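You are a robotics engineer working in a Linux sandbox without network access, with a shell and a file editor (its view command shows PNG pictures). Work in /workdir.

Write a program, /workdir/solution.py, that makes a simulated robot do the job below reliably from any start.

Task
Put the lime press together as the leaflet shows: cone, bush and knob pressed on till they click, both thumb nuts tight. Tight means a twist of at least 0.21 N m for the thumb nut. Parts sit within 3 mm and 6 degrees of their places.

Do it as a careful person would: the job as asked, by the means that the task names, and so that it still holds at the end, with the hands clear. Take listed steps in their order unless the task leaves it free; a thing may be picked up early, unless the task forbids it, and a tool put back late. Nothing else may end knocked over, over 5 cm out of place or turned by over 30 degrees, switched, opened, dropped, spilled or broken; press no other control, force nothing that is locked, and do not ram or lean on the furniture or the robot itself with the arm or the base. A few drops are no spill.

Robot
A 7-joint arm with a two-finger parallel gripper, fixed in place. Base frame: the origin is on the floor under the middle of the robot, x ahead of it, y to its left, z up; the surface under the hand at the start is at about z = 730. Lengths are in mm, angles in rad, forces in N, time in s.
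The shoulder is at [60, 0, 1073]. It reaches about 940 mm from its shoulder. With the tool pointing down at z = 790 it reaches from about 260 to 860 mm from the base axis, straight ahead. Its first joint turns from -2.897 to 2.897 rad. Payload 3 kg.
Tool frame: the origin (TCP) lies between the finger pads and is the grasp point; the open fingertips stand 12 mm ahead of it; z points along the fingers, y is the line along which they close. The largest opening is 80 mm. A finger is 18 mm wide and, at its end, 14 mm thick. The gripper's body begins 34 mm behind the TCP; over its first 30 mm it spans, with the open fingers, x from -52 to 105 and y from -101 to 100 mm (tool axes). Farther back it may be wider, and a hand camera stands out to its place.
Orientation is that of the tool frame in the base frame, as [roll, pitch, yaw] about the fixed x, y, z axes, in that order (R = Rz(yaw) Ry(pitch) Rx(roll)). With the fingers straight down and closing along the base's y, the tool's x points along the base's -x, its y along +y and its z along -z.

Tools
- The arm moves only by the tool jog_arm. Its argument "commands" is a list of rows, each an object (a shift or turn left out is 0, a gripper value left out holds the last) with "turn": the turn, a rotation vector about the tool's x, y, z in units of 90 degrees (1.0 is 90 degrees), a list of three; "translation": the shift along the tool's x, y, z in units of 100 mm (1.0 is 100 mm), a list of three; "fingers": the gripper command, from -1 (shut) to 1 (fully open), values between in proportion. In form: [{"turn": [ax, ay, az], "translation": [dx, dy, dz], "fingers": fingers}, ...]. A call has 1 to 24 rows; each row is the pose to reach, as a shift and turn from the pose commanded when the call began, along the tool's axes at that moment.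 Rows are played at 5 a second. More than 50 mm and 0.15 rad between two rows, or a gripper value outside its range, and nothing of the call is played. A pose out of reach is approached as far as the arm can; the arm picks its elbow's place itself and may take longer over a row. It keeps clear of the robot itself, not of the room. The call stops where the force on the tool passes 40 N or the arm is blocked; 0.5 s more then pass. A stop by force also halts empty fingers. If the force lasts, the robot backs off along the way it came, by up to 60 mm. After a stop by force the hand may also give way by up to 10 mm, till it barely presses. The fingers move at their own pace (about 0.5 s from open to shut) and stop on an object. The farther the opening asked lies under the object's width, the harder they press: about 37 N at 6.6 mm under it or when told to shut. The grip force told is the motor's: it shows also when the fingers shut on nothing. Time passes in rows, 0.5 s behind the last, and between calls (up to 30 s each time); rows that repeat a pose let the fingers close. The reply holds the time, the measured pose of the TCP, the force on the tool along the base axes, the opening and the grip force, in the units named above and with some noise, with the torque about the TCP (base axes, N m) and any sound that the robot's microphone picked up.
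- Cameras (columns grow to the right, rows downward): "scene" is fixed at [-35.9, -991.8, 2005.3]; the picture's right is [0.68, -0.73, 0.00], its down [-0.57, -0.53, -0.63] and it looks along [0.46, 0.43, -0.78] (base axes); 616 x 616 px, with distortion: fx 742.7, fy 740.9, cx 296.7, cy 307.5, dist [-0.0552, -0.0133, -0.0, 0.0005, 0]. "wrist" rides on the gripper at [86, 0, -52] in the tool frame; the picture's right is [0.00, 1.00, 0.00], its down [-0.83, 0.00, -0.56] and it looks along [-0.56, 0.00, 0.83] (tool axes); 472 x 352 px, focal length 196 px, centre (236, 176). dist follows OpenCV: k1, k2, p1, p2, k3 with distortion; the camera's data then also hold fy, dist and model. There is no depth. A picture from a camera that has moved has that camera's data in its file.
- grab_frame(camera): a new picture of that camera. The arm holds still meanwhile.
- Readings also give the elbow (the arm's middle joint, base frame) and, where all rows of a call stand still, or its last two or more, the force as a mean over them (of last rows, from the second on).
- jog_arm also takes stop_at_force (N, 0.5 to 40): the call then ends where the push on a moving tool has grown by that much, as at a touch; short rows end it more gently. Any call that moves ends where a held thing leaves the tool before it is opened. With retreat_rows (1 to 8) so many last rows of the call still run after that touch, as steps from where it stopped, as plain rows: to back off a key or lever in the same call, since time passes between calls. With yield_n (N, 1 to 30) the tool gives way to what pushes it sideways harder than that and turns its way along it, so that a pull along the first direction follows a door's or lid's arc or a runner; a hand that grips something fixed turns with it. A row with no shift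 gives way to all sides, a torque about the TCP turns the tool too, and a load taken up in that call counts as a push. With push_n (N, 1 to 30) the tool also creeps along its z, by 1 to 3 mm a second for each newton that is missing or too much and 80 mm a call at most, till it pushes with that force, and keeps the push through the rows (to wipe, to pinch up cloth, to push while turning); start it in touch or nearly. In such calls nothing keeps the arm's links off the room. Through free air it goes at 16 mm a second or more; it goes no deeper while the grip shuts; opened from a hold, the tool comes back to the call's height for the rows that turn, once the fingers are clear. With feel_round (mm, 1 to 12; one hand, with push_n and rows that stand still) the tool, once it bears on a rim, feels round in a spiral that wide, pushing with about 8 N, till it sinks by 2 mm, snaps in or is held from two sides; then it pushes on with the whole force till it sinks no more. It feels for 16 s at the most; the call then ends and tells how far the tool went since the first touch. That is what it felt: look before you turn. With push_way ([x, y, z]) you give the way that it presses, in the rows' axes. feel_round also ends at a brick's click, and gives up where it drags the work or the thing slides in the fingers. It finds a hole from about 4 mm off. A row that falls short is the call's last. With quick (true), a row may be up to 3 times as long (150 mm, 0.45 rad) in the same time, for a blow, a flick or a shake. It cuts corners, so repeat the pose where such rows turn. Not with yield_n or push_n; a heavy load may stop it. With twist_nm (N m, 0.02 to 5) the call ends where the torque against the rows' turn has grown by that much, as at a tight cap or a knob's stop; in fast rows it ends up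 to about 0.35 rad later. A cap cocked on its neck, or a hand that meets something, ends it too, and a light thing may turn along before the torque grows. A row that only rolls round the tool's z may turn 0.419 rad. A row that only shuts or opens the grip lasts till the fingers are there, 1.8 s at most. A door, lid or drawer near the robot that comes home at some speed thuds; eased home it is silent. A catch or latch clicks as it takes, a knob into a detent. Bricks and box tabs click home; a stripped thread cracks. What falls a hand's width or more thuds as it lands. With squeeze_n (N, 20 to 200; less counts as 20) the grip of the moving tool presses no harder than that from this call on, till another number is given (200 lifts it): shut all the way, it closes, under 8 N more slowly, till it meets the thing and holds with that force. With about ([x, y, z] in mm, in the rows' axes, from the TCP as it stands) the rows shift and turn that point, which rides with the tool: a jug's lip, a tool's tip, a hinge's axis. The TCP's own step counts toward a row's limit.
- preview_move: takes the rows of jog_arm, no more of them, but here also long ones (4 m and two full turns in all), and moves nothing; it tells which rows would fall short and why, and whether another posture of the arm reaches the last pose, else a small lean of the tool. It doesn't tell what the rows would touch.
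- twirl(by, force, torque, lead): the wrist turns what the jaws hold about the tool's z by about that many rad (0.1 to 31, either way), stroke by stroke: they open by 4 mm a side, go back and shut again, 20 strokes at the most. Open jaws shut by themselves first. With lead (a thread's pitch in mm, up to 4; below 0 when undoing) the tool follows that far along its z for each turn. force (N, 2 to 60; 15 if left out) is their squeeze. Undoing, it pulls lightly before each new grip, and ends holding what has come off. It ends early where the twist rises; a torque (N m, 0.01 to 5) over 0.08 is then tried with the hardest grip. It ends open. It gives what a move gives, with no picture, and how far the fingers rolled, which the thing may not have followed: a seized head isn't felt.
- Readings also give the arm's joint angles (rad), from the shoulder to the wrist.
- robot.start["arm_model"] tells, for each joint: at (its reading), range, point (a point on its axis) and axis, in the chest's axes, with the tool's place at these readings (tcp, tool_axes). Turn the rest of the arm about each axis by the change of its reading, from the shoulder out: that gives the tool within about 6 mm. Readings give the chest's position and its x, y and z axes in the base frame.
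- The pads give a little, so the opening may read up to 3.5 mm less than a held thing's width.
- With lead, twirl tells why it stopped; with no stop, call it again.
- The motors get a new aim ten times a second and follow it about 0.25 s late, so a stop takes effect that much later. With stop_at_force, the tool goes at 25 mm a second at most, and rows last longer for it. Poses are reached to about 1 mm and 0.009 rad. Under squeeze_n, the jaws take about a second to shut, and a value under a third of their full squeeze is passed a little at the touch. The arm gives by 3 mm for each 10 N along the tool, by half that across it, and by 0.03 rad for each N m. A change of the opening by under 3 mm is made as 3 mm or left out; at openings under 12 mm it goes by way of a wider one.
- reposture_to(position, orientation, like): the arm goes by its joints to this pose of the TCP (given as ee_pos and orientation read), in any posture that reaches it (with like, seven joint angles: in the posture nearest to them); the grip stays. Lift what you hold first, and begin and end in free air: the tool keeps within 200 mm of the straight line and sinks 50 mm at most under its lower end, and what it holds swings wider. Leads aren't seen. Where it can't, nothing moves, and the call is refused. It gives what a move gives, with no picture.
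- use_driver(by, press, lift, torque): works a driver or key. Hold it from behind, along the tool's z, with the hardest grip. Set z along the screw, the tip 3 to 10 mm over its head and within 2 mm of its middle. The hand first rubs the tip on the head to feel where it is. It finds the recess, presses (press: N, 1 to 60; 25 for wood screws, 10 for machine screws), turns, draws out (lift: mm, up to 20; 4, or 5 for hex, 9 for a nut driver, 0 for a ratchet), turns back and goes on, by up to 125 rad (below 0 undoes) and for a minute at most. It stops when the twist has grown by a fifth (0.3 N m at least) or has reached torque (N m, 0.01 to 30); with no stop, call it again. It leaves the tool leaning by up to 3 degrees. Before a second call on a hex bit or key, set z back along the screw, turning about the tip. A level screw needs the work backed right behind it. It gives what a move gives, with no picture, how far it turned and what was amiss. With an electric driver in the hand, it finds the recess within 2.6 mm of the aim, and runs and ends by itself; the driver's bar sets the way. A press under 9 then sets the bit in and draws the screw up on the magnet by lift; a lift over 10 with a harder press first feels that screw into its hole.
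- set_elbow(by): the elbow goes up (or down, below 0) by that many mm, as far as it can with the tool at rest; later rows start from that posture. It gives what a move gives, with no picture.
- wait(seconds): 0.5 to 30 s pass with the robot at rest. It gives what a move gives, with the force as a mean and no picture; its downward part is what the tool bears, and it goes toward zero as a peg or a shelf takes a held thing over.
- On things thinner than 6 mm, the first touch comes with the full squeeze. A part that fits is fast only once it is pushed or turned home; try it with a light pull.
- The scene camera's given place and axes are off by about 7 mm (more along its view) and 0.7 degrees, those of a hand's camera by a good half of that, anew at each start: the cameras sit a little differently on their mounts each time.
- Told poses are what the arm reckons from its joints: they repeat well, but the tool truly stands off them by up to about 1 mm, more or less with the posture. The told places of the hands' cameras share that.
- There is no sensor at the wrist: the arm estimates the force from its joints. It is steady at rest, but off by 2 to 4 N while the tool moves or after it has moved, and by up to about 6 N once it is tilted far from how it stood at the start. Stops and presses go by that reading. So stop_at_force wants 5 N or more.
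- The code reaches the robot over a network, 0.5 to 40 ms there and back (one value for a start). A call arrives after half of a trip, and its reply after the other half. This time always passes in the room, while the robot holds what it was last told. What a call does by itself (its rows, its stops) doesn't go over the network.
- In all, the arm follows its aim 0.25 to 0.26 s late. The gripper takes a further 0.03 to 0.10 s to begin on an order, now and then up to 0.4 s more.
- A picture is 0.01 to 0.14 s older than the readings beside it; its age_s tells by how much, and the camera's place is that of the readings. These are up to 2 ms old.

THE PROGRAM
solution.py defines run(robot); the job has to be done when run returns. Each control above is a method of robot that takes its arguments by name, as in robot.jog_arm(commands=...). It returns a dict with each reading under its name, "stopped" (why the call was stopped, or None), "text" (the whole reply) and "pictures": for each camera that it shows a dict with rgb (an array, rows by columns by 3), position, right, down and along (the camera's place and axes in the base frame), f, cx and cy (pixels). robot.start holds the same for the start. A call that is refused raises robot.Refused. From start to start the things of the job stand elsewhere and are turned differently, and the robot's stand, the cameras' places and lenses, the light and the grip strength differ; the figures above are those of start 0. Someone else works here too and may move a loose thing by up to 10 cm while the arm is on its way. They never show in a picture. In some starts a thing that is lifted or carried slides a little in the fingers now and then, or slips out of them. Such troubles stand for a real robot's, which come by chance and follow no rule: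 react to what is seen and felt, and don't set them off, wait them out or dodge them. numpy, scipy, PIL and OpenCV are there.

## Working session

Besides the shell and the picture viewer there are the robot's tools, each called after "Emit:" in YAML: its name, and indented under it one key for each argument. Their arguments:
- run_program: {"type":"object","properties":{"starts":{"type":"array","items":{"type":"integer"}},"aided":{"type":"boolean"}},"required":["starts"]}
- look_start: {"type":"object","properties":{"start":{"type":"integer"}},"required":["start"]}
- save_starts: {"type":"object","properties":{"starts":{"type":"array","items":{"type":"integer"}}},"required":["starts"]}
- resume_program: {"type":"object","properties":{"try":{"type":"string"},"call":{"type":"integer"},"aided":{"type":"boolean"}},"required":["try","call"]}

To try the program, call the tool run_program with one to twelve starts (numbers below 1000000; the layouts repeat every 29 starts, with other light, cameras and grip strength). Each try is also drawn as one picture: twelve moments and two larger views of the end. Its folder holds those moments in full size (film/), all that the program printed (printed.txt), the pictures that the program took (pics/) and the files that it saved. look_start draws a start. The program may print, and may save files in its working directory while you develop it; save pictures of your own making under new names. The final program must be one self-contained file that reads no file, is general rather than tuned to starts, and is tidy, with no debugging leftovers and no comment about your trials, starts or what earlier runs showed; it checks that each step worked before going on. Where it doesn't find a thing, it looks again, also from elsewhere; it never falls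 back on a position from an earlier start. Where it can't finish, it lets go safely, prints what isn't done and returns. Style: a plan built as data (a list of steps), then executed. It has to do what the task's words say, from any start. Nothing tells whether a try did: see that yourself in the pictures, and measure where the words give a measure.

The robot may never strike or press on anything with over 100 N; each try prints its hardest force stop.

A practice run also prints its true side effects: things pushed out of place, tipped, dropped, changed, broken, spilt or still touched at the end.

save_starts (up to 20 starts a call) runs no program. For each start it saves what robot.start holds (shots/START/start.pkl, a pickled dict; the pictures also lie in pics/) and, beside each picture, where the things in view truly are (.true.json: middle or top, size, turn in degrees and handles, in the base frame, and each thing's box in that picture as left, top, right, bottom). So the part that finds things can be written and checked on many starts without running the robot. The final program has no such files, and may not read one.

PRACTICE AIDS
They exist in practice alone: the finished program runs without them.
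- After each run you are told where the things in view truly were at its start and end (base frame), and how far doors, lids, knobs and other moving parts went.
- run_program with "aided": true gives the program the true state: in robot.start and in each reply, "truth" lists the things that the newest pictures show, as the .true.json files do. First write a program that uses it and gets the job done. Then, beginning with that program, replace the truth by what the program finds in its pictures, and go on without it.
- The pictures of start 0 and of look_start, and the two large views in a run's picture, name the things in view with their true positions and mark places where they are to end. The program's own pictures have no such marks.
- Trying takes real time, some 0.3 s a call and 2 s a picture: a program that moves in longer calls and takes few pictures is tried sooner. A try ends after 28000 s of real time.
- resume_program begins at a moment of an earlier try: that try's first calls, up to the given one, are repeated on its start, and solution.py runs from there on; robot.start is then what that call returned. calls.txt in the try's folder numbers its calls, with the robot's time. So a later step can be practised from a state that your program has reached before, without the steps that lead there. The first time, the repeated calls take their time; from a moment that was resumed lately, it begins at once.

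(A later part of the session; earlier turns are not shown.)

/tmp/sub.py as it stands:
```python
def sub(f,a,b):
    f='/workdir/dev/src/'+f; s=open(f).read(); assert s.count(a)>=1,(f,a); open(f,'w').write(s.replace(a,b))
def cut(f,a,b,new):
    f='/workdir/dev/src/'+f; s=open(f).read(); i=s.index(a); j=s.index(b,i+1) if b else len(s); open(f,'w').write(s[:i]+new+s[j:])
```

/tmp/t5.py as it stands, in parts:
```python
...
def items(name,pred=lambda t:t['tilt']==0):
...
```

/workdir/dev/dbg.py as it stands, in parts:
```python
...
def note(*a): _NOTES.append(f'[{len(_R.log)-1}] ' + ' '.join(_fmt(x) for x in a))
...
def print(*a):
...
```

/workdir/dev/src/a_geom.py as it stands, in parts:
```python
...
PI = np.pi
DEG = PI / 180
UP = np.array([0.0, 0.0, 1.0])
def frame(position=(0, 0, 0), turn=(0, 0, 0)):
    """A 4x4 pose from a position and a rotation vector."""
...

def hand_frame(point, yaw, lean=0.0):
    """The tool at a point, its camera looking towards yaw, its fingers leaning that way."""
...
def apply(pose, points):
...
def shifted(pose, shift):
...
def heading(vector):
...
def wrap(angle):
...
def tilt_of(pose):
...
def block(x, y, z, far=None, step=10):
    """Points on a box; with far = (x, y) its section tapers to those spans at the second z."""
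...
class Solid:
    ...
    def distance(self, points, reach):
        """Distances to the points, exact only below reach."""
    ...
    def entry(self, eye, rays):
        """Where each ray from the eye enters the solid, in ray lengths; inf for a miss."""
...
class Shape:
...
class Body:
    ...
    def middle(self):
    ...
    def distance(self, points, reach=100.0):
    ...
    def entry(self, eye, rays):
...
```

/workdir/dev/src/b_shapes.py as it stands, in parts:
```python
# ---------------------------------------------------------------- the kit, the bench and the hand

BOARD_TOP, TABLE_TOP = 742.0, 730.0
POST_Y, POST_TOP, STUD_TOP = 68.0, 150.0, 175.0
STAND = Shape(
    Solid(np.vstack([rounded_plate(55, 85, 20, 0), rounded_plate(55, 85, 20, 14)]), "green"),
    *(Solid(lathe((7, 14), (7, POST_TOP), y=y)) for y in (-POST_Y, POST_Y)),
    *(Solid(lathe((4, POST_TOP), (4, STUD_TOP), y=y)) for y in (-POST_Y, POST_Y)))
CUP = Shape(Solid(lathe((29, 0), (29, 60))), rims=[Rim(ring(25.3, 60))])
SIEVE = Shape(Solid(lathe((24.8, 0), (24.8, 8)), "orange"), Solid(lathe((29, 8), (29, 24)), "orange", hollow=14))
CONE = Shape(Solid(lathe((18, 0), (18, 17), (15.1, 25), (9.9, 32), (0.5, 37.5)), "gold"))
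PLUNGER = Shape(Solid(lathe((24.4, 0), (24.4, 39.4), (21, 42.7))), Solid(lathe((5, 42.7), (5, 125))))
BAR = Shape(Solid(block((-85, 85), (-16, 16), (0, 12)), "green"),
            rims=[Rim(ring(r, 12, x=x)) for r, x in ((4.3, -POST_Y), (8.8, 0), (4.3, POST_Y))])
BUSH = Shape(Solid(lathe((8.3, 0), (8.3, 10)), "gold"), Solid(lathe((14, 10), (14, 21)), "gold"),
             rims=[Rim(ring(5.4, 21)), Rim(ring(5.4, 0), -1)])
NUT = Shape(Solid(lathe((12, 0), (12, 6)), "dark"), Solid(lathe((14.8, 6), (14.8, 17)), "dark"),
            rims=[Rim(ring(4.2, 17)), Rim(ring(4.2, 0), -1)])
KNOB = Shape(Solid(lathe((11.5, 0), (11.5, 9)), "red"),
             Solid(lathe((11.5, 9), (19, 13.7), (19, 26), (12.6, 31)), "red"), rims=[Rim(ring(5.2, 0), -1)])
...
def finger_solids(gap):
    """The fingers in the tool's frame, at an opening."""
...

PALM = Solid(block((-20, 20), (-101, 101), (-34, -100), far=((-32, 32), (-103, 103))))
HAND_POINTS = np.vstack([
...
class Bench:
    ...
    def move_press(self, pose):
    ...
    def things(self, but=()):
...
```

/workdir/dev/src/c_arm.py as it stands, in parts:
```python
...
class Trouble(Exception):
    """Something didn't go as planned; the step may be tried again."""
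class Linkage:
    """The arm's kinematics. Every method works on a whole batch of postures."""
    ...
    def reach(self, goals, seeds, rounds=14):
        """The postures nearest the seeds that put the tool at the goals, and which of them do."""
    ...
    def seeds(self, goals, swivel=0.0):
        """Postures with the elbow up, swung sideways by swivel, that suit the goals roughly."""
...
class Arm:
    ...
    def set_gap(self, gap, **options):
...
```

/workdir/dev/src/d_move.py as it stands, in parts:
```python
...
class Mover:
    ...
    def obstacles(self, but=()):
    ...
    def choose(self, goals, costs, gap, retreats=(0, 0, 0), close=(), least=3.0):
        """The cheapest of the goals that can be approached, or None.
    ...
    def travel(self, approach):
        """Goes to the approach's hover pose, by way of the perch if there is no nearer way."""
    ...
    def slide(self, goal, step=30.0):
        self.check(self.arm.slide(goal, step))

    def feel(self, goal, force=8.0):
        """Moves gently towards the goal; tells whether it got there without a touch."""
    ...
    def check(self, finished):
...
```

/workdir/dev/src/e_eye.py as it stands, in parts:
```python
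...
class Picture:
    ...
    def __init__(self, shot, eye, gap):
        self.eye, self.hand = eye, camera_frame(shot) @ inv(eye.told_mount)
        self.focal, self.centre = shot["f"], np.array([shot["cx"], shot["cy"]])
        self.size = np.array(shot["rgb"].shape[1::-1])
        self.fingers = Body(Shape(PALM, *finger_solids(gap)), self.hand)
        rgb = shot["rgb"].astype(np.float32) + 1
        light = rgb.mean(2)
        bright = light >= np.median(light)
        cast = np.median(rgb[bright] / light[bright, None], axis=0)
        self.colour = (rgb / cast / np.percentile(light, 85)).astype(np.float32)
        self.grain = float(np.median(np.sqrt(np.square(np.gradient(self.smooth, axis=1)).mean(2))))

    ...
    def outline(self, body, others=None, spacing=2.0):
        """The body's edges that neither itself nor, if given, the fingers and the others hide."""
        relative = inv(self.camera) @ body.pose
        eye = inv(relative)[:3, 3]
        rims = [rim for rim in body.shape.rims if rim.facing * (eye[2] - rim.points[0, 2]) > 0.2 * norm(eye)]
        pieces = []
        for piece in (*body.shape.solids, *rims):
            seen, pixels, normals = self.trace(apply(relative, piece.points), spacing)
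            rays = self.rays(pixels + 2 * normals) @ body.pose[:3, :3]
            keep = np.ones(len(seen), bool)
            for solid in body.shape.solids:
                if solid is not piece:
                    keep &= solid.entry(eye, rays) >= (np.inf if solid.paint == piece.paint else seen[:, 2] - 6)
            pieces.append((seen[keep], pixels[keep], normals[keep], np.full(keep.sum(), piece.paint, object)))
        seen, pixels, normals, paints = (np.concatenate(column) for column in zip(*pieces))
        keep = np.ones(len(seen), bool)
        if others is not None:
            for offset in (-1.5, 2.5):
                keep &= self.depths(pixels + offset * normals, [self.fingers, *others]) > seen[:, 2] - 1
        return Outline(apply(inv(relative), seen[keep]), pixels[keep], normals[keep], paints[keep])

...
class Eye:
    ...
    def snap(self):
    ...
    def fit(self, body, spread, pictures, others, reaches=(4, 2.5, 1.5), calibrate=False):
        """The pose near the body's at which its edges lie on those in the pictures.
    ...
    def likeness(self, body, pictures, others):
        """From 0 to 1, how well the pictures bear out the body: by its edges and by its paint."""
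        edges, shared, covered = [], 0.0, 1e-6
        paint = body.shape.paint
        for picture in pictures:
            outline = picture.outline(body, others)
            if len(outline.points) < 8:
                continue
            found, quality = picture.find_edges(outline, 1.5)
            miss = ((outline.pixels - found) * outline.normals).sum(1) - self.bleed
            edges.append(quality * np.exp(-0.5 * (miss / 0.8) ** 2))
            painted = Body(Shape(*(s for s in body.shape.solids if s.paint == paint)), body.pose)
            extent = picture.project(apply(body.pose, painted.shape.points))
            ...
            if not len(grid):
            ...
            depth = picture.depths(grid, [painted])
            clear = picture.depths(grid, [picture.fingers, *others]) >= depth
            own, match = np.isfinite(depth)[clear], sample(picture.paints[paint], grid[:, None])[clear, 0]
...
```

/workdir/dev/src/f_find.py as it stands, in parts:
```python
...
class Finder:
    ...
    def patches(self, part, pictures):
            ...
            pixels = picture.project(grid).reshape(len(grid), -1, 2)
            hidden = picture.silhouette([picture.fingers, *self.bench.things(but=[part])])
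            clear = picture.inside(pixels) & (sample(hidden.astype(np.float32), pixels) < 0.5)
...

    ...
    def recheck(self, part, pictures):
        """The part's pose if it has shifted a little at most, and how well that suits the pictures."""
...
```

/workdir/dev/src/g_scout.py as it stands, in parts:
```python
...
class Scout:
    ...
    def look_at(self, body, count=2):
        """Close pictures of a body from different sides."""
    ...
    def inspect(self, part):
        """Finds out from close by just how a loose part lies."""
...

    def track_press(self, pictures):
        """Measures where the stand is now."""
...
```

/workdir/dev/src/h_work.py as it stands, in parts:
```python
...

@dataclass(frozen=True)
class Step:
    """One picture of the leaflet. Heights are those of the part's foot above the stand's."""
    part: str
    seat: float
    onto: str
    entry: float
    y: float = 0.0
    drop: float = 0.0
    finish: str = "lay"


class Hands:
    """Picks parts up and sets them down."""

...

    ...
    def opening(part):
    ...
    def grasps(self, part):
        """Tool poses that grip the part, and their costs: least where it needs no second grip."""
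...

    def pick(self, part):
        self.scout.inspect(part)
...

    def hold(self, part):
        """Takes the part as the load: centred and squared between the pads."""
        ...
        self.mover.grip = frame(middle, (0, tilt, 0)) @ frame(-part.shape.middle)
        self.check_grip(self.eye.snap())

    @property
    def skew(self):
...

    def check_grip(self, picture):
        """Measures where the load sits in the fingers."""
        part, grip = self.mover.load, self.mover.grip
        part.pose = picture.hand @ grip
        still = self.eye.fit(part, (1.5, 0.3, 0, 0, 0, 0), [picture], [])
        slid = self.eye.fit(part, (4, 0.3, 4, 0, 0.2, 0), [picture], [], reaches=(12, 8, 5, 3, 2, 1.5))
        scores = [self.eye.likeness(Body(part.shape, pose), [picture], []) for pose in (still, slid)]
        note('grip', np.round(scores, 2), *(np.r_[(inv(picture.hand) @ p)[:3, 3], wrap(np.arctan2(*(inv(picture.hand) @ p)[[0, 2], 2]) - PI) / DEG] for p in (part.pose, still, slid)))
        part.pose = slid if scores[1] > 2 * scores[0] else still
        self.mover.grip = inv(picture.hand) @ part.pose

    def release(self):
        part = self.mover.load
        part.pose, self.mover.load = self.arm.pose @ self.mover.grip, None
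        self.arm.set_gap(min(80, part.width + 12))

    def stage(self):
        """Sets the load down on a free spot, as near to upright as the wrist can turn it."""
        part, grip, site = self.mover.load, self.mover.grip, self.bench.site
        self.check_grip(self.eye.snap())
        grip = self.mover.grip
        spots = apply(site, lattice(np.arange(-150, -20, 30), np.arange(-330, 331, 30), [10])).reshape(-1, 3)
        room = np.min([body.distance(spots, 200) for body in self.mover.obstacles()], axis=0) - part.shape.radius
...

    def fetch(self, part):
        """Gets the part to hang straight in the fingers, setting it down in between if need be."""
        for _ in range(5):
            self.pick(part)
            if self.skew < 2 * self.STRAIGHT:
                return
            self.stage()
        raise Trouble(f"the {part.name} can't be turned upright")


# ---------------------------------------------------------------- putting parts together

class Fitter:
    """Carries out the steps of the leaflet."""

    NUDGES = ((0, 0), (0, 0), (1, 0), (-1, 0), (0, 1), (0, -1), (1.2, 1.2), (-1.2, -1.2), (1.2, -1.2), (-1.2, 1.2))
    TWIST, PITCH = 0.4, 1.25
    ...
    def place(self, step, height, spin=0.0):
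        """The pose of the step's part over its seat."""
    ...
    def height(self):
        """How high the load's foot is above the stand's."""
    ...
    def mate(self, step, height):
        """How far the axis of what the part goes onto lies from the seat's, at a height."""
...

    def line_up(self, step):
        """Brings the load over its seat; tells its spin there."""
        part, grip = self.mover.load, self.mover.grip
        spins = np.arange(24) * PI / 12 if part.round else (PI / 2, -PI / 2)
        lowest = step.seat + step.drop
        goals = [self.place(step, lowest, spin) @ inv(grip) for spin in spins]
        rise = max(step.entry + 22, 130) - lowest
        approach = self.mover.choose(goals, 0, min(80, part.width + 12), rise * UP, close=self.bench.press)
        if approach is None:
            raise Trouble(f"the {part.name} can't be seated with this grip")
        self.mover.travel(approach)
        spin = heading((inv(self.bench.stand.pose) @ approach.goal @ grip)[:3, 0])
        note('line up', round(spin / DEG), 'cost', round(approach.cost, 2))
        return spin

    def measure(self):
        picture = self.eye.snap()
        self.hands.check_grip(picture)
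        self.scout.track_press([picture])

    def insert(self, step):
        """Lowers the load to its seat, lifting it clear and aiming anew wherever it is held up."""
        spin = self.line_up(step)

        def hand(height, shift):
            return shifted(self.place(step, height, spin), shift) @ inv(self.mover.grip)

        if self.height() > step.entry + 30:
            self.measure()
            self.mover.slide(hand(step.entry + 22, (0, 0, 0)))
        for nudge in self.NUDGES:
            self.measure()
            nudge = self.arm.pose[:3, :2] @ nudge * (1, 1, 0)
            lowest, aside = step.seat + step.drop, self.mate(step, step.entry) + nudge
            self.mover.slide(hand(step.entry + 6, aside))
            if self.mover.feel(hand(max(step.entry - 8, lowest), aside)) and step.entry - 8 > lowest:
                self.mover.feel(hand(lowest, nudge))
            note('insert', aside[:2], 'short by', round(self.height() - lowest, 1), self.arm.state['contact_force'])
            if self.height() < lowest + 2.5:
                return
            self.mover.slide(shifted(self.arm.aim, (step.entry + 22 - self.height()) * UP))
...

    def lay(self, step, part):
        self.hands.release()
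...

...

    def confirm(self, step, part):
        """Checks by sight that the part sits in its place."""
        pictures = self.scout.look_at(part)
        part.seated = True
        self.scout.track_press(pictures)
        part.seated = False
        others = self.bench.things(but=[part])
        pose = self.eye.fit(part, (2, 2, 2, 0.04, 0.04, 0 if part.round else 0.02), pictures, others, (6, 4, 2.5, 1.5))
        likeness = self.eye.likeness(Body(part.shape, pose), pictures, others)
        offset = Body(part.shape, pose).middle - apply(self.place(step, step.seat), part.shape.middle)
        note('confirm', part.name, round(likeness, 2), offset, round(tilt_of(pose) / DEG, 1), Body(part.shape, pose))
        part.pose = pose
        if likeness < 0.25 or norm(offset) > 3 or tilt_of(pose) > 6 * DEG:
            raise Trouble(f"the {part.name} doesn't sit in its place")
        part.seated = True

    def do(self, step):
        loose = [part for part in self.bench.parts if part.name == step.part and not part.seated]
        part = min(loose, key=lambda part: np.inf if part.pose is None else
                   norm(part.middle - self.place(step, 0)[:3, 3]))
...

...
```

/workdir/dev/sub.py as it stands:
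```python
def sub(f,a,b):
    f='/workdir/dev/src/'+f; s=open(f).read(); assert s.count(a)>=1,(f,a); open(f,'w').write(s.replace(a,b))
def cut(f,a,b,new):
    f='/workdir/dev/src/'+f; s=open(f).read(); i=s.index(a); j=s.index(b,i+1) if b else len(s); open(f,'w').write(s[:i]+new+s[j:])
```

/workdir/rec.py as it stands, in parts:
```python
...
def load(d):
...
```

Emit:
run_program:
  starts: [13,4,6]
  aided: true

```text
start 13: the program ran to its end; ended at 444 s after 289 calls; force stops 0; side effects: none; picture: runs/021_start13/film.png
truly, at the start (base frame, mm): steel juice cup middle [698.0, 226.0, 772.0], turned 148.0 degrees; pip sieve middle [488.0, 30.0, 754.0], turned -144.0 degrees; plunger middle [682.0, 360.0, 804.0], turned 157.0 degrees; cross bar middle [723.0, -197.0, 748.0], turned -32.0 degrees; ribbed cone middle [615.0, 254.0, 760.0], turned -25.0 degrees; guide bush middle [544.0, -124.0, 752.0], turned 105.0 degrees; thumb nut middle [620.0, 119.0, 750.0], turned -54.0 degrees; thumb nut middle [704.0, -348.0, 750.0], turned -168.0 degrees; push knob middle [567.0, -315.0, 757.0], turned -115.0 degrees; press stand middle [682.0, 0.0, 829.0], turned -90.0 degrees; white board middle [662.0, 0.0, 742.0], turned -90.0 degrees
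truly, at the end (base frame, mm): steel juice cup middle [698.0, 226.0, 772.0], turned 148.0 degrees; pip sieve middle [488.0, 30.0, 754.0], turned -144.0 degrees; plunger middle [682.0, 360.0, 804.0], turned 157.0 degrees; cross bar middle [653.0, -210.0, 748.0], turned -45.0 degrees; ribbed cone middle [532.0, 270.0, 760.0], turned -19.0 degrees; guide bush middle [544.0, -124.0, 752.0], turned 105.0 degrees; thumb nut middle [620.0, 119.0, 750.0], turned -54.0 degrees; thumb nut middle [704.0, -348.0, 750.0], turned -168.0 degrees; push knob middle [567.0, -315.0, 757.0], turned -115.0 degrees; white board middle [662.0, 0.0, 742.0], turned -90.0 degrees; press stand middle [682.0, 0.0, 829.0], turned -90.0 degrees
cross bar ['13.2:0.0', '17:-0.6', '13.2:-0.3', '17:pick ng on the way to the cross bar', '13.2:-0.2', '17:-0.1']
cone ['15:-0.2', '20:-0.2', '15:-1.2', '20:0.4', '15:-1.3', '20:0.7']

start 4: the program ran to its end; ended at 414 s after 271 calls; force stops 0; side effects: none; picture: runs/021_start4/film.png
truly, at the start (base frame, mm): steel juice cup middle [509.0, 570.0, 772.0], turned -79.0 degrees; plunger middle [388.0, 752.0, 804.0], turned 135.0 degrees; cross bar middle [755.0, 314.0, 748.0], turned 158.0 degrees; ribbed cone middle [411.0, 344.0, 760.0], turned -55.0 degrees; guide bush middle [713.0, 120.0, 752.0], turned 8.0 degrees; thumb nut middle [703.0, 239.0, 750.0], turned 45.0 degrees; thumb nut middle [847.0, 224.0, 750.0], turned 133.0 degrees; push knob middle [583.0, 213.0, 757.0], turned -99.0 degrees
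truly, at the end (base frame, mm): steel juice cup middle [509.0, 570.0, 772.0], turned -79.0 degrees; cross bar middle [334.0, 489.0, 748.0], turned -180.0 degrees; ribbed cone middle [461.0, 363.0, 760.0], turned -60.0 degrees; guide bush middle [713.0, 120.0, 752.0], turned 8.0 degrees; thumb nut middle [703.0, 239.0, 750.0], turned 45.0 degrees; thumb nut middle [847.0, 224.0, 750.0], turned 133.0 degrees; push knob middle [583.0, 213.0, 757.0], turned -99.0 degrees; white board middle [574.0, 433.0, 742.0], turned -45.0 degrees; press stand middle [588.0, 447.0, 829.0], turned -45.0 degrees
cross bar ['13.2:0.0', '17:-0.3', '13.2:-0.2', '17:-0.4', '13.2:-0.3', '17:0.0']
cone ['15:-0.5', '20:-0.9', '15:-0.7', '20:-0.8', '15:-1.0', '20:-0.9']

start 6: the program ran to its end; ended at 436 s after 278 calls; force stops 0; side effects: none; picture: runs/021_start6/film.png
truly, at the start (base frame, mm): steel juice cup middle [802.0, -98.0, 772.0], turned 66.0 degrees; pip sieve middle [523.0, 193.0, 754.0], turned 116.0 degrees; plunger middle [754.0, 177.0, 804.0], turned 135.0 degrees; cross bar middle [706.0, -379.0, 748.0], turned -93.0 degrees; ribbed cone middle [523.0, -38.0, 760.0], turned -112.0 degrees; guide bush middle [597.0, -239.0, 752.0], turned 98.0 degrees; thumb nut middle [527.0, -320.0, 750.0], turned 17.0 degrees; thumb nut middle [690.0, -257.0, 750.0], turned 147.0 degrees; push knob middle [502.0, -210.0, 757.0], turned -155.0 degrees
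truly, at the end (base frame, mm): steel juice cup middle [802.0, -98.0, 772.0], turned 66.0 degrees; pip sieve middle [523.0, 193.0, 754.0], turned 116.0 degrees; plunger middle [754.0, 177.0, 804.0], turned 135.0 degrees; cross bar middle [652.0, 279.0, 748.0], turned -45.0 degrees; ribbed cone middle [533.0, 39.0, 760.0], turned -66.0 degrees; guide bush middle [597.0, -239.0, 752.0], turned 98.0 degrees; thumb nut middle [527.0, -320.0, 750.0], turned 17.0 degrees; thumb nut middle [690.0, -257.0, 750.0], turned 147.0 degrees; push knob middle [502.0, -210.0, 757.0], turned -155.0 degrees; white board middle [662.0, -50.0, 742.0], turned -90.0 degrees; press stand middle [682.0, -50.0, 829.0], turned -90.0 degrees
cross bar ['13.2:0.2', '17:2.6', '13.2:-0.4', '17:3.0', '13.2:-0.1', '17:-0.4']
cone ['15:-0.3', '20:-0.7', '15:-0.3', '20:0.1', '15:-1.1', '20:0.1']
```

```bash
cd /workdir && grep -B3 -A3 'hover' runs/021_start13/notes.txt | sed -n '20,32p' | cut -c1-170; python3 - <<'EOF'
import pickle,sys
sys.path.insert(0,'/workdir')
L=pickle.load(open('/workdir/runs/021_start13/rec.pkl','rb'))
for i,(n,kw,e,t) in enumerate(L):
    if e.get('stopped'): print(i,n,e['stopped'],e['ee_pos'],e['contact_force'],kw.get('stop_at_force'))
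import json
for s in range(29):
    T=json.load(open(f'/workdir/shots/{s}/pics/000_scene.true.json'))['things']+json.load(open(f'/workdir/shots/{s}/pics/000_wrist.true.json'))['things']
    d={t['name']:t for t in T}
    print(s,[(k,d[k]['centre'][:2],d[k]['yaw']) for k in('press stand','white board','cross bar') if k in d],len({tuple(t['centre']) for t in T}))
EOF
```

```text
[89] stage [ 650.58 -209.69  755.05] cost 2.5 tilt 0
[99] inspect cross bar 0.71 [ 650.6 -209.8  748.7] t0 (true [651.0, -210.0, 748.0] t0)
[102] hover 0.8 [-0.17 -0.24  0.  ] cost 0.09 lean 0
[110] inspect cross bar 0.24 [ 677.1 -186.6  748.7] t0 (true [722.0, -232.0, 748.0] t0)
[110] find cross bar 0.65 False
[114] inspect cross bar 0.65 [ 720.9 -232.2  748.5] t0 (true [722.0, -232.0, 748.0] t0)
[117] hover 0.72 [ 0.03 -0.76  0.  ] cost 0.17 lean 0
[121] gap 31.6
[122] grip [0.57 0.59] [ 0.1  -0.   12.83 -0.11] [ 0.34  0.42 12.83 -0.11] [ 0.32  0.41 12.54 -0.19]
[127] grip [0.6  0.61] [ 0.34  0.42 12.83 -0.11] [ 0.03  0.49 12.83 -0.11] [ 0.02  0.47 12.64 -0.11]
[127] stage [ 651.17 -210.32  755.33] cost 2.5 tilt 0
[137] inspect cross bar 0.7 [ 650.5 -209.7  748.4] t0 (true [651.0, -210.0, 748.0] t0)
[140] hover 0.8 [-0.07 -0.35  0.  ] cost 0.09 lean 0
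70 jog_arm stopped in row 7: the force on the tool changed by as much as was asked; the commanded pose now lies on the row's line, as far along as the tool got [652.1, -209.3, 763.0] [0.4, 0.8, 0.7] 6
105 jog_arm stopped in row 17: the force on the tool changed by as much as was asked; the commanded pose now lies on the row's line, as far along as the tool got [650.9, -210.4, 766.0] [1.0, 1.7, 2.5] 10
131 jog_arm stopped in row 7: the force on the tool changed by as much as was asked; the commanded pose now lies on the row's line, as far along as the tool got [651.0, -210.5, 757.8] [0.4, 1.3, 0.4] 6
0 [('cross bar', [723.0, -309.0], 86.0)] 9
1 [('press stand', [588.0, 447.0], -45.0), ('white board', [574.0, 433.0], -45.0), ('cross bar', [755.0, 328.0], -26.0)] 11
2 [('press stand', [732.0, 50.0], -90.0), ('white board', [712.0, 50.0], -90.0), ('cross bar', [799.0, -281.0], 72.0)] 11
3 [('press stand', [588.0, 447.0], -45.0), ('white board', [574.0, 433.0], -45.0), ('cross bar', [757.0, 377.0], 78.0)] 11
4 [('cross bar', [755.0, 314.0], 158.0)] 8
5 [('cross bar', [688.0, 516.0], -53.0)] 9
6 [('cross bar', [706.0, -379.0], -93.0)] 9
7 [('cross bar', [752.0, -290.0], -90.0)] 9
8 [('cross bar', [849.0, 243.0], 126.0)] 8
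9 [('cross bar', [708.0, -267.0], -179.0)] 9
10 [('press stand', [682.0, -50.0], -90.0), ('white board', [662.0, -50.0], -90.0), ('cross bar', [675.0, -365.0], -176.0)] 11
11 [('cross bar', [685.0, -341.0], 64.0)] 9
12 [('press stand', [682.0, -100.0], -90.0), ('white board', [662.0, -100.0], -90.0), ('cross bar', [685.0, -446.0], 154.0)] 11
13 [('press stand', [682.0, 0.0], -90.0), ('white board', [662.0, 0.0], -90.0), ('cross bar', [723.0, -197.0], -32.0)] 11
14 [('press stand', [553.0, 482.0], -45.0), ('white board', [539.0, 468.0], -45.0), ('cross bar', [795.0, 264.0], 178.0)] 11
15 [('press stand', [682.0, 0.0], -90.0), ('white board', [662.0, 0.0], -90.0), ('cross bar', [774.0, -261.0], 61.0)] 11
16 [('cross bar', [743.0, 415.0], -44.0)] 8
17 [('press stand', [682.0, -50.0], -90.0), ('white board', [662.0, -50.0], -90.0), ('cross bar', [714.0, -244.0], -87.0)] 11
18 [('cross bar', [782.0, 386.0], -46.0)] 8
19 [('press stand', [682.0, -50.0], -90.0), ('white board', [662.0, -50.0], -90.0), ('cross bar', [661.0, -292.0], 60.0)] 11
20 [('cross bar', [843.0, 362.0], -45.0)] 9
21 [('press stand', [682.0, 50.0], -90.0), ('white board', [662.0, 50.0], -90.0), ('cross bar', [703.0, -349.0], -173.0)] 11
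22 [('cross bar', [716.0, -396.0], 156.0)] 9
23 [('cross bar', [684.0, 352.0], -177.0)] 9
24 [('press stand', [682.0, -50.0], -90.0), ('white board', [662.0, -50.0], -90.0), ('cross bar', [657.0, -202.0], 180.0)] 11
25 [('press stand', [732.0, -50.0], -90.0), ('white board', [712.0, -50.0], -90.0), ('cross bar', [768.0, -376.0], -156.0)] 11
26 [('press stand', [682.0, 0.0], -90.0), ('white board', [662.0, 0.0], -90.0), ('cross bar', [702.0, -286.0], 41.0)] 11
27 [('press stand', [412.0, -553.0], -135.0), ('white board', [397.0, -539.0], -135.0), ('cross bar', [264.0, -767.0], -50.0)] 11
28 [('press stand', [732.0, 50.0], -90.0), ('white board', [712.0, 50.0], -90.0), ('cross bar', [776.0, -181.0], -45.0)] 11
```

```bash
cd /workdir && cat > /tmp/t11.py <<'EOF'
exec(open('/workdir/dev/lib.py').read())
st=pickle.load(open('shots/20/start.pkl','rb')); K=Linkage(st)
def ok(goals):
    goals=np.array(goals); r=np.zeros(len(goals),bool)
    for sw in (0,-.45,.45): r|=K.reach(goals,K.seeds(goals,sw),rounds=30)[1]
    return r
for lean in (0,10,20,28,-30,-45):
    rs=np.arange(760,960,2); r=ok([hand_frame((60+x,0,757),0 if lean>=0 else PI,lean*DEG) for x in rs]); print(lean,rs[r].max() if r.any() else None,end='; ')
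print()
for s,(x,y,a) in {8:(849,243,126),20:(843,362,-45),18:(782,386,-46),5:(688,516,-53),16:(743,415,-44)}.items():
    for roll in (0,4,7,10,14):
        C=[(al,le,f,sg) for al in (0,20,-20,40,-40,60,-60) for le in (0,10,-10,20,-20,28,-35,-45) for f in (0,180) for sg in (1,-1)]
        G=[hand_frame((x+al*np.cos(a*DEG),y+al*np.sin(a*DEG),757),(a+f)*DEG,le*DEG)@frame(turn=(sg*roll*DEG,0,0)) for al,le,f,sg in C]
        r=ok(G); print(s,'roll',roll,sorted({(abs(c[0]),abs(c[1])) for c,k in zip(C,r) if k},key=lambda c:c[0]+c[1])[:5])
EOF
timeout 300 python3 -u /tmp/t11.py
```

```text
0 796; 10 828; 20 854; 28 870; -30 872; -45 886; 
8 roll 0 [(40, 35), (60, 20), (60, 28), (60, 35), (60, 45)]
8 roll 4 [(0, 20), (0, 28), (0, 35), (20, 20), (0, 45)]
8 roll 7 [(0, 10), (0, 20), (0, 28), (20, 10), (0, 35)]
8 roll 10 [(0, 0), (0, 10), (0, 20), (20, 0), (0, 28)]
8 roll 14 [(0, 0), (0, 10), (0, 20), (20, 0), (0, 28)]
20 roll 0 []
20 roll 4 []
20 roll 7 []
20 roll 10 []
20 roll 14 [(20, 35), (40, 20), (20, 45), (40, 28), (60, 10)]
18 roll 0 [(60, 20), (60, 28), (60, 35)]
18 roll 4 [(0, 20), (0, 28), (20, 10), (0, 35), (20, 20)]
18 roll 7 [(0, 10), (0, 20), (20, 0), (0, 28), (20, 10)]
18 roll 10 [(0, 0), (0, 10), (0, 20), (20, 0), (0, 28)]
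18 roll 14 [(0, 0), (0, 10), (0, 20), (20, 0), (0, 28)]
5 roll 0 []
5 roll 4 []
5 roll 7 [(0, 0), (0, 10), (0, 20), (20, 0), (0, 28)]
5 roll 10 [(0, 0), (0, 10), (0, 20), (20, 0), (0, 28)]
5 roll 14 [(0, 0), (0, 10), (0, 20), (20, 0), (0, 28)]
16 roll 0 [(0, 10), (0, 20), (20, 0), (0, 28), (20, 10)]
16 roll 4 [(0, 0), (0, 10), (0, 20), (20, 0), (0, 28)]
16 roll 7 [(0, 0), (0, 10), (0, 20), (20, 0), (0, 28)]
16 roll 10 [(0, 0), (0, 10), (0, 20), (20, 0), (0, 28)]
16 roll 14 [(0, 0), (0, 10), (0, 20), (20, 0), (0, 28)]
```

```bash
cd /workdir
python3 - <<'EOF'
exec(open('/workdir/dev/sub.py').read())
sub('b_shapes.py','block((-20, 20), (-101, 101), (-34, -100), far=((-32, 32), (-103, 103)))','block((-20, 20), (-100, 100), (-34, -100), far=((-32, 32), (-103, 103)))')
sub('e_eye.py','self.fingers = Body(Shape(PALM, *finger_solids(gap)), self.hand)','self.blinds = [Body(Shape(PALM, *finger_solids(gap)), self.hand)]')
sub('e_eye.py','[self.fingers, *others]','[*self.blinds, *others]')
sub('e_eye.py','[picture.fingers, *others]','[*picture.blinds, *others]')
sub('e_eye.py','if given, the fingers and the others hide','if given, the hand and the others hide')
sub('f_find.py','[picture.fingers, *self.bench','[*picture.blinds, *self.bench')
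cut('g_scout.py','    def track_press',None,'''    def track_press(self, pictures, focus):
        """Measures where the stand is now, most truly at a point of its frame."""
        stand = self.bench.stand
        others = self.bench.things(but=[stand, self.mover.load])
        rough = Body(STAND, self.eye.fit(stand, (3, 3, 0, 0, 0, 0.03), pictures, others, reaches=(8, 4, 2.5)))
        fine = Body(STAND, self.eye.fit(rough, (1, 1, 0.5, 0.002, 0.002, 0.01), pictures, others, (2, 1.5, 1.5)))
        likeness = self.eye.likeness(fine, pictures, others)
        if likeness < 0.2:
            raise Trouble("the stand isn't where it was")
        point = apply(fine.pose, focus)
        pose = frame((*point[:2], BOARD_TOP + focus[2]), heading(fine.pose[:3, 0]) * UP) @ frame(np.negative(focus))
        note('track', round(likeness, 2), (inv(stand.pose) @ pose)[:2, 3], round(heading((inv(stand.pose) @ pose)[:3, 0]) / DEG, 2), 'rough', (inv(stand.pose) @ rough.pose)[:2, 3], 'dz', round(point[2] - focus[2] - BOARD_TOP, 2), pose[:2, 3])
        self.bench.move_press(pose)


''')
cut('h_work.py','@dataclass(frozen=True)','class Hands','''@dataclass(frozen=True)
class Step:
    """One picture of the leaflet. Heights are those of the part's foot above the stand's."""
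    part: str
    onto: str               # what it has to be lined up with
    entry: float            # the height at which it meets that
    seat: float             # the height at which it ends
    finish: str = "lay"     # the Fitter's method that takes it there
    proud: float = 0.0      # how far above its seat it rests before that
    y: float = 0.0          # its place across the stand
    peeks: tuple = (0,)     # sideways shifts from which the camera sees past it


''')
cut('h_work.py','    def pick(self','    def hold(self','''    def grasp(self, part):
        """The best approach for gripping the part, or None."""
        goals, costs = self.grasps(part)
        retreats = [-(30 + part.shape.radius) * goal[:3, 2] + 15 * UP for goal in goals]
        near = [part] + [body for body in self.bench.press if body.distance(part.middle[None])[0] < 30]
        return self.mover.choose(goals, costs, self.opening(part), retreats, close=near)

    def reach_for(self, part, approach):
        """Goes to the hover pose and looks once more; tells how far the part is from where it was seen."""
        self.mover.travel(approach)
        likeness, pose = self.scout.finder.recheck(part, [self.eye.snap()])
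        shift = Body(part.shape, pose).middle - part.middle
        note('hover', round(likeness, 2), shift, 'cost', round(approach.cost, 2), 'lean', round((PI - tilt_of(approach.goal)) / DEG))
        if likeness < 0.22 or norm(shift) > 5:
            raise Trouble(f"the {part.name} isn't where it was")
        part.pose = pose
        self.mover.slide(shifted(approach.hover, shift))
        return shift

    def pick(self, part, approach):
        self.arm.set_gap(self.opening(part))
        if not self.mover.feel(shifted(approach.goal, self.reach_for(part, approach)), 10):
            raise Trouble(f"the fingers met something on the way to the {part.name}")
        self.arm.set_gap(0)
        note('gap', self.arm.gap)
        if not part.width - 7 < self.arm.gap < part.width + 4:
            self.arm.set_gap(self.opening(part))
            raise Trouble(f"the fingers missed the {part.name}")
        self.hold(part)
        self.mover.slide(shifted(self.arm.aim, 25 * UP), step=9)

    def draw_near(self, part):
        """Slides a part that can't be gripped towards the robot, with the fingertips on its top."""
        inward = heading(self.mover.linkage.shoulder - part.middle)
        pulls = [70 * np.array([np.cos(inward + turn), np.sin(inward + turn), 0]) for turn in np.arange(-3, 4) * 0.3]
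        points, others = apply(part.pose, part.shape.points), self.mover.obstacles(but=[part])
        pull = max(pulls, key=lambda pull: pull @ pulls[3] / 70 + 2 * min(
            20, *(body.distance(np.vstack([points + pull / 2, points + pull])).min() for body in others)))
        tips = np.vstack([solid.points for solid in finger_solids(0)])
        goals, costs = [], []
        for along, turn, lean in product((0,) if part.round else (0, -25, 25, -50, 50), np.arange(-2, 3) * 0.3,
                                         (0, 12, 20, 28, -20, -30, -40)):
            spot = part.middle + along * part.pose[:3, 0]
            spot[2] += 100 - part.entry(spot + 100 * UP, -UP[None] + 1e-9)[0].clip(0, 100)
            hand = hand_frame((0, 0, 0), inward + turn + PI * (lean >= 0), lean * DEG)
            edge = apply(hand, tips)
            goals.append(shifted(hand, spot + 2 * UP - edge[edge[:, 2] < edge[:, 2].min() + 0.1].mean(0)))
            costs.append(abs(along) / 40 + abs(turn) + abs(lean) / 40)
        approach = self.mover.choose(goals, costs, 0, pull + 90 * UP, close=[part])
        if approach is None:
            raise Trouble(f"the {part.name} can't be reached")
        self.arm.set_gap(0)
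        goal = shifted(approach.goal, self.reach_for(part, approach))
        self.mover.slide(shifted(goal, 15 * UP))
        if self.mover.feel(shifted(goal, -7 * UP), 6):
            raise Trouble(f"the fingertips missed the {part.name}")
        note('draw', pull, self.arm.pose[:3, 3] - goal[:3, 3], self.arm.state['contact_force'])
        self.mover.slide(shifted(self.arm.aim, -1.5 * UP))
        self.mover.slide(shifted(self.arm.aim, pull), step=6)
        note('drawn', self.arm.state['contact_force'])
        part.pose = shifted(part.pose, pull)
        self.mover.slide(shifted(self.arm.aim, 40 * UP))

''')
cut('h_work.py','    def check_grip','    def release','''    def check_grip(self, picture):
        """Measures where the load sits in the fingers, allowing that it may have slid or turned."""
        part = self.mover.load
        part.pose = picture.hand @ self.mover.grip
        spin, far = 0 if part.round else 0.004, (12, 8, 5, 3, 2, 1.5)
        poses = [self.eye.fit(part, (1.5, 0.4, 0.7, 0, 0, spin), [picture], []),
                 self.eye.fit(part, (4, 0.4, 4, 0, 0, spin), [picture], [], far),
                 self.eye.fit(part, (4, 0.4, 4, 0, 0.2, spin), [picture], [], far)]
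        scores = [self.eye.likeness(Body(part.shape, pose), [picture], []) for pose in poses]
        note('grip', np.round(scores, 2), *(np.r_[(inv(picture.hand) @ p)[:3, 3], wrap(np.arctan2(*(inv(picture.hand) @ p)[[0, 2], 2]) - PI) / DEG] for p in (part.pose, poses[0], poses[2])))
        part.pose = poses[np.argmax(np.multiply(scores, (1, 0.92, 0.8 if part.round else 1)))]
        self.mover.grip = inv(picture.hand) @ part.pose
        picture.blinds.append(Body(part.shape, part.pose))

''')
cut('h_work.py','    def fetch(self','# ------','''    def fetch(self, part):
        """Gets the part to hang straight in the fingers, setting it down in between if need be."""
        for _ in range(6):
            self.scout.inspect(part)
            approach = self.grasp(part)
            if approach is None:
                self.draw_near(part)
                continue
            self.pick(part, approach)
            if self.skew < 2 * self.STRAIGHT:
                return
            self.stage()
        raise Trouble(f"the {part.name} can't be gripped upright")


''')
sub('h_work.py','''        part, grip, site = self.mover.load, self.mover.grip, self.bench.site
        self.check_grip(self.eye.snap())
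        grip = self.mover.grip
''','''        self.check_grip(self.eye.snap())
        part, grip, site = self.mover.load, self.mover.grip, self.bench.site
''')
cut('h_work.py','    def line_up','    def lay(self','''    def line_up(self, step):
        """Brings the load over its seat; tells its spin there and how low the hand can take it."""
        part, grip = self.mover.load, self.mover.grip
        spins = np.arange(24) * PI / 12 if part.round else (PI / 2, -PI / 2)
        options = list(product(step.seat + step.proud + np.arange(13), spins))
        goals = [self.place(step, *option) @ inv(grip) for option in options]
        costs = [0.3 * (height - step.seat) for height, _ in options]
        rises = [(max(step.entry + 22, 130) - height) * UP for height, _ in options]
        approach = self.mover.choose(goals, costs, min(80, part.width + 12), rises, close=self.bench.press)
        if approach is None:
            raise Trouble(f"the {part.name} can't be seated with this grip")
        self.mover.travel(approach)
        lowest = inv(self.bench.stand.pose) @ approach.goal @ grip
        note('line up', round(heading(lowest[:3, 0]) / DEG), 'drop', round(lowest[2, 3] - step.seat), 'cost', round(approach.cost, 2))
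        return heading(lowest[:3, 0]), lowest[2, 3]

    def measure(self, step):
        """Measures the load and the stand in the same pictures."""
        hover, pictures = self.arm.aim, []
        for side in step.peeks:
            self.mover.slide(hover @ frame((0, side, 0)))
            pictures.append(self.eye.snap())
            self.hands.check_grip(pictures[-1])
        self.mover.slide(hover)
        self.scout.track_press(pictures, (0, step.y, step.seat))

    def insert(self, step):
        """Lowers the load to its seat, lifting it clear and aiming anew wherever it is held up."""
        spin, lowest = self.line_up(step)

        def hand(height, shift):
            return shifted(self.place(step, height, spin), shift) @ inv(self.mover.grip)

        if self.height() > step.entry + 30:
            self.measure(step)
            self.mover.slide(hand(step.entry + 22, (0, 0, 0)))
        for nudge in self.NUDGES:
            self.measure(step)
            nudge = self.arm.pose[:3, :2] @ nudge * (1, 1, 0)
            aside = self.mate(step, step.entry) + nudge
            self.mover.slide(hand(step.entry + 6, aside))
            if self.mover.feel(hand(max(step.entry - 8, lowest), aside)) and step.entry - 8 > lowest:
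                self.mover.feel(hand(lowest, nudge))
            note('insert', aside[:2], 'short by', round(self.height() - lowest, 1), self.arm.state['contact_force'], 'off', (self.arm.pose - hand(lowest, nudge))[:2, 3])
            if self.height() < lowest + 2.5:
                return
            self.mover.slide(shifted(self.arm.aim, (step.entry + 22 - self.height()) * UP), step=9)
        raise Trouble(f"the {step.part} doesn't go into its place")

''')
cut('h_work.py','    def confirm','    def do(self','''    def confirm(self, step, part):
        """Checks by sight that the part sits in its place."""
        pictures = self.scout.look_at(part)
        part.seated = True
        self.scout.track_press(pictures, (0, step.y, step.seat))
        part.seated = False
        others, spin = self.bench.things(but=[part]), 0 if part.round else 0.02
        seat = apply(self.place(step, step.seat), part.shape.middle)
        level, free = (Body(part.shape, self.eye.fit(part, spread, pictures, others, (6, 4, 2.5, 1.5)))
                       for spread in ((1, 1, 0, 0, 0, spin), (2, 2, 2, 0.04, 0.04, spin)))
        scores = [self.eye.likeness(body, pictures, others) for body in (level, free)]
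        note('confirm', part.name, np.round(scores, 2), level.middle - seat, free.middle - seat, free)
        best = level if scores[0] > 0.8 * scores[1] else free
        part.pose = best.pose
        if max(scores) < 0.25 or norm(best.middle - seat) > 3 or tilt_of(best.pose) > 6 * DEG:
            raise Trouble(f"the {part.name} doesn't sit in its place")
        part.seated = True

''')
cut('i_plan.py','KIT = (','TRIES','''KIT = (
    dict(name="cup", shape=CUP, width=58, waist=40, hold=46),
    dict(name="sieve", shape=SIEVE, width=58, waist=16, hold=21.8),
    dict(name="cone", shape=CONE, width=36, waist=11, hold=17),
    dict(name="plunger", shape=PLUNGER, width=10, waist=90, hold=104),
    dict(name="cross bar", shape=BAR, width=32, waist=8, hold=13.2, round=False),
    dict(name="bush", shape=BUSH, width=28, waist=15.5, hold=23),
    dict(name="thumb nut", shape=NUT, width=29.6, waist=11.5, hold=14.5),
    dict(name="thumb nut", shape=NUT, width=29.6, waist=11.5, hold=14.5),
    dict(name="knob", shape=KNOB, width=38, waist=20, hold=21),
)

PLAN = (
    Step("cup", onto="stand", entry=22, seat=14),
    Step("sieve", onto="cup", entry=74, seat=66),
    Step("cone", onto="sieve", entry=92, seat=80, finish="press_loose", proud=1),
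    Step("plunger", onto="cone", entry=116, seat=80),
    Step("cross bar", onto="stand", entry=205, seat=150, peeks=(-45, 45)),
    Step("bush", onto="plunger", entry=205, seat=152, finish="press_held", proud=1),
    Step("thumb nut", onto="stand", entry=175, seat=162, finish="tighten", proud=7, y=-POST_Y),
    Step("thumb nut", onto="stand", entry=175, seat=162, finish="tighten", proud=7, y=POST_Y),
    Step("knob", onto="plunger", entry=205, seat=190, finish="press_held", proud=1),
)

''')
sub('d_move.py','''        self.check(self.arm.slide(goal, step))
''','''        if not np.allclose(goal, self.arm.aim):
            self.check(self.arm.slide(goal, step))
''')
EOF
./build.sh
```

```text
1527 solution.py
```

Emit:
run_program:
  starts: [13,20]
  aided: true

```text
start 13: the program ran to its end; ended at 1214 s after 707 calls; force stops 0; side effects: none; picture: runs/022_start13/film.png
truly, at the start (base frame, mm): steel juice cup middle [698.0, 226.0, 772.0], turned 148.0 degrees; pip sieve middle [488.0, 30.0, 754.0], turned -144.0 degrees; plunger middle [682.0, 360.0, 804.0], turned 157.0 degrees; cross bar middle [723.0, -197.0, 748.0], turned -32.0 degrees; ribbed cone middle [615.0, 254.0, 760.0], turned -25.0 degrees; guide bush middle [544.0, -124.0, 752.0], turned 105.0 degrees; thumb nut middle [620.0, 119.0, 750.0], turned -54.0 degrees; thumb nut middle [704.0, -348.0, 750.0], turned -168.0 degrees; push knob middle [567.0, -315.0, 757.0], turned -115.0 degrees; press stand middle [682.0, 0.0, 829.0], turned -90.0 degrees; white board middle [662.0, 0.0, 742.0], turned -90.0 degrees
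truly, at the end (base frame, mm): steel juice cup middle [681.0, 0.0, 786.0], turned 146.0 degrees; pip sieve middle [682.0, 0.0, 820.0], turned 168.0 degrees; plunger middle [682.0, 0.0, 884.0], turned 124.0 degrees; cross bar middle [681.0, 0.0, 898.0], turned -90.0 degrees; guide bush middle [681.0, 0.0, 905.0], turned 75.0 degrees; thumb nut middle [681.0, -68.0, 912.0], turned -100.0 degrees; thumb nut middle [682.0, 68.0, 912.0], turned 157.0 degrees; push knob middle [651.0, -240.0, 757.0], turned -123.0 degrees
[198] ##   [198] STOPPED jog_arm: stopped in row 3: the held thing left the tool; the commanded pose is now the measured one F=[-0.4, 0.9, -0.6] p=[542.8, -123.6, 864.3]
[198] ## Trouble: the bush slipped out of the fingers
[362] ## Trouble: the knob doesn't go into its place
[428] ## Trouble: the knob doesn't go into its place
[494] ## Trouble: the knob doesn't go into its place
[562] ## Trouble: the knob doesn't go into its place
[628] ## Trouble: the knob doesn't go into its place
[631] ##   [631] STOPPED jog_arm: stopped in row 4: the held thing left the tool; the commanded pose is now the measured one F=[0.1, 1.3, 1.0] p=[651.4, 239.8, 827.4]
[631] ## Trouble while recovering: the knob slipped out of the fingers
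[699] ## Trouble: the knob doesn't go into its place
[707] ## Not done: knob

start 20: the program ran to its end; ended at 410 s after 262 calls; force stops 0; side effects: none; picture: runs/022_start20/film.png
truly, at the start (base frame, mm): steel juice cup middle [403.0, 796.0, 772.0], turned 173.0 degrees; pip sieve middle [534.0, 385.0, 754.0], turned -110.0 degrees; plunger middle [462.0, 693.0, 804.0], turned -30.0 degrees; cross bar middle [843.0, 362.0, 748.0], turned -45.0 degrees; ribbed cone middle [302.0, 668.0, 760.0], turned 49.0 degrees; guide bush middle [797.0, 250.0, 752.0], turned 13.0 degrees; thumb nut middle [819.0, 184.0, 750.0], turned -20.0 degrees; thumb nut middle [771.0, 310.0, 750.0], turned 143.0 degrees; push knob middle [680.0, 227.0, 757.0], turned -125.0 degrees
truly, at the end (base frame, mm): steel juice cup middle [623.0, 482.0, 786.0], turned 108.0 degrees; pip sieve middle [421.0, 536.0, 754.0], turned 173.0 degrees; plunger middle [462.0, 693.0, 804.0], turned -30.0 degrees; cross bar middle [843.0, 362.0, 748.0], turned -45.0 degrees; ribbed cone middle [421.0, 536.0, 774.0], turned -14.0 degrees; guide bush middle [797.0, 250.0, 752.0], turned 13.0 degrees; thumb nut middle [819.0, 184.0, 750.0], turned -20.0 degrees; thumb nut middle [771.0, 310.0, 750.0], turned 143.0 degrees; push knob middle [680.0, 227.0, 757.0], turned -125.0 degrees
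[133] ## Trouble: the cone doesn't sit in its place
[165] ## Trouble: the cone didn't click
[197] ## Trouble: the cone didn't click
[233] ## Trouble: the fingers missed the cone
[246] ## Trouble: the cone isn't where it was
[259] ## Trouble: the fingers met something on the way to the cone
[262] ## Not done: cone, plunger, cross bar, bush, thumb nut, thumb nut, knob
```

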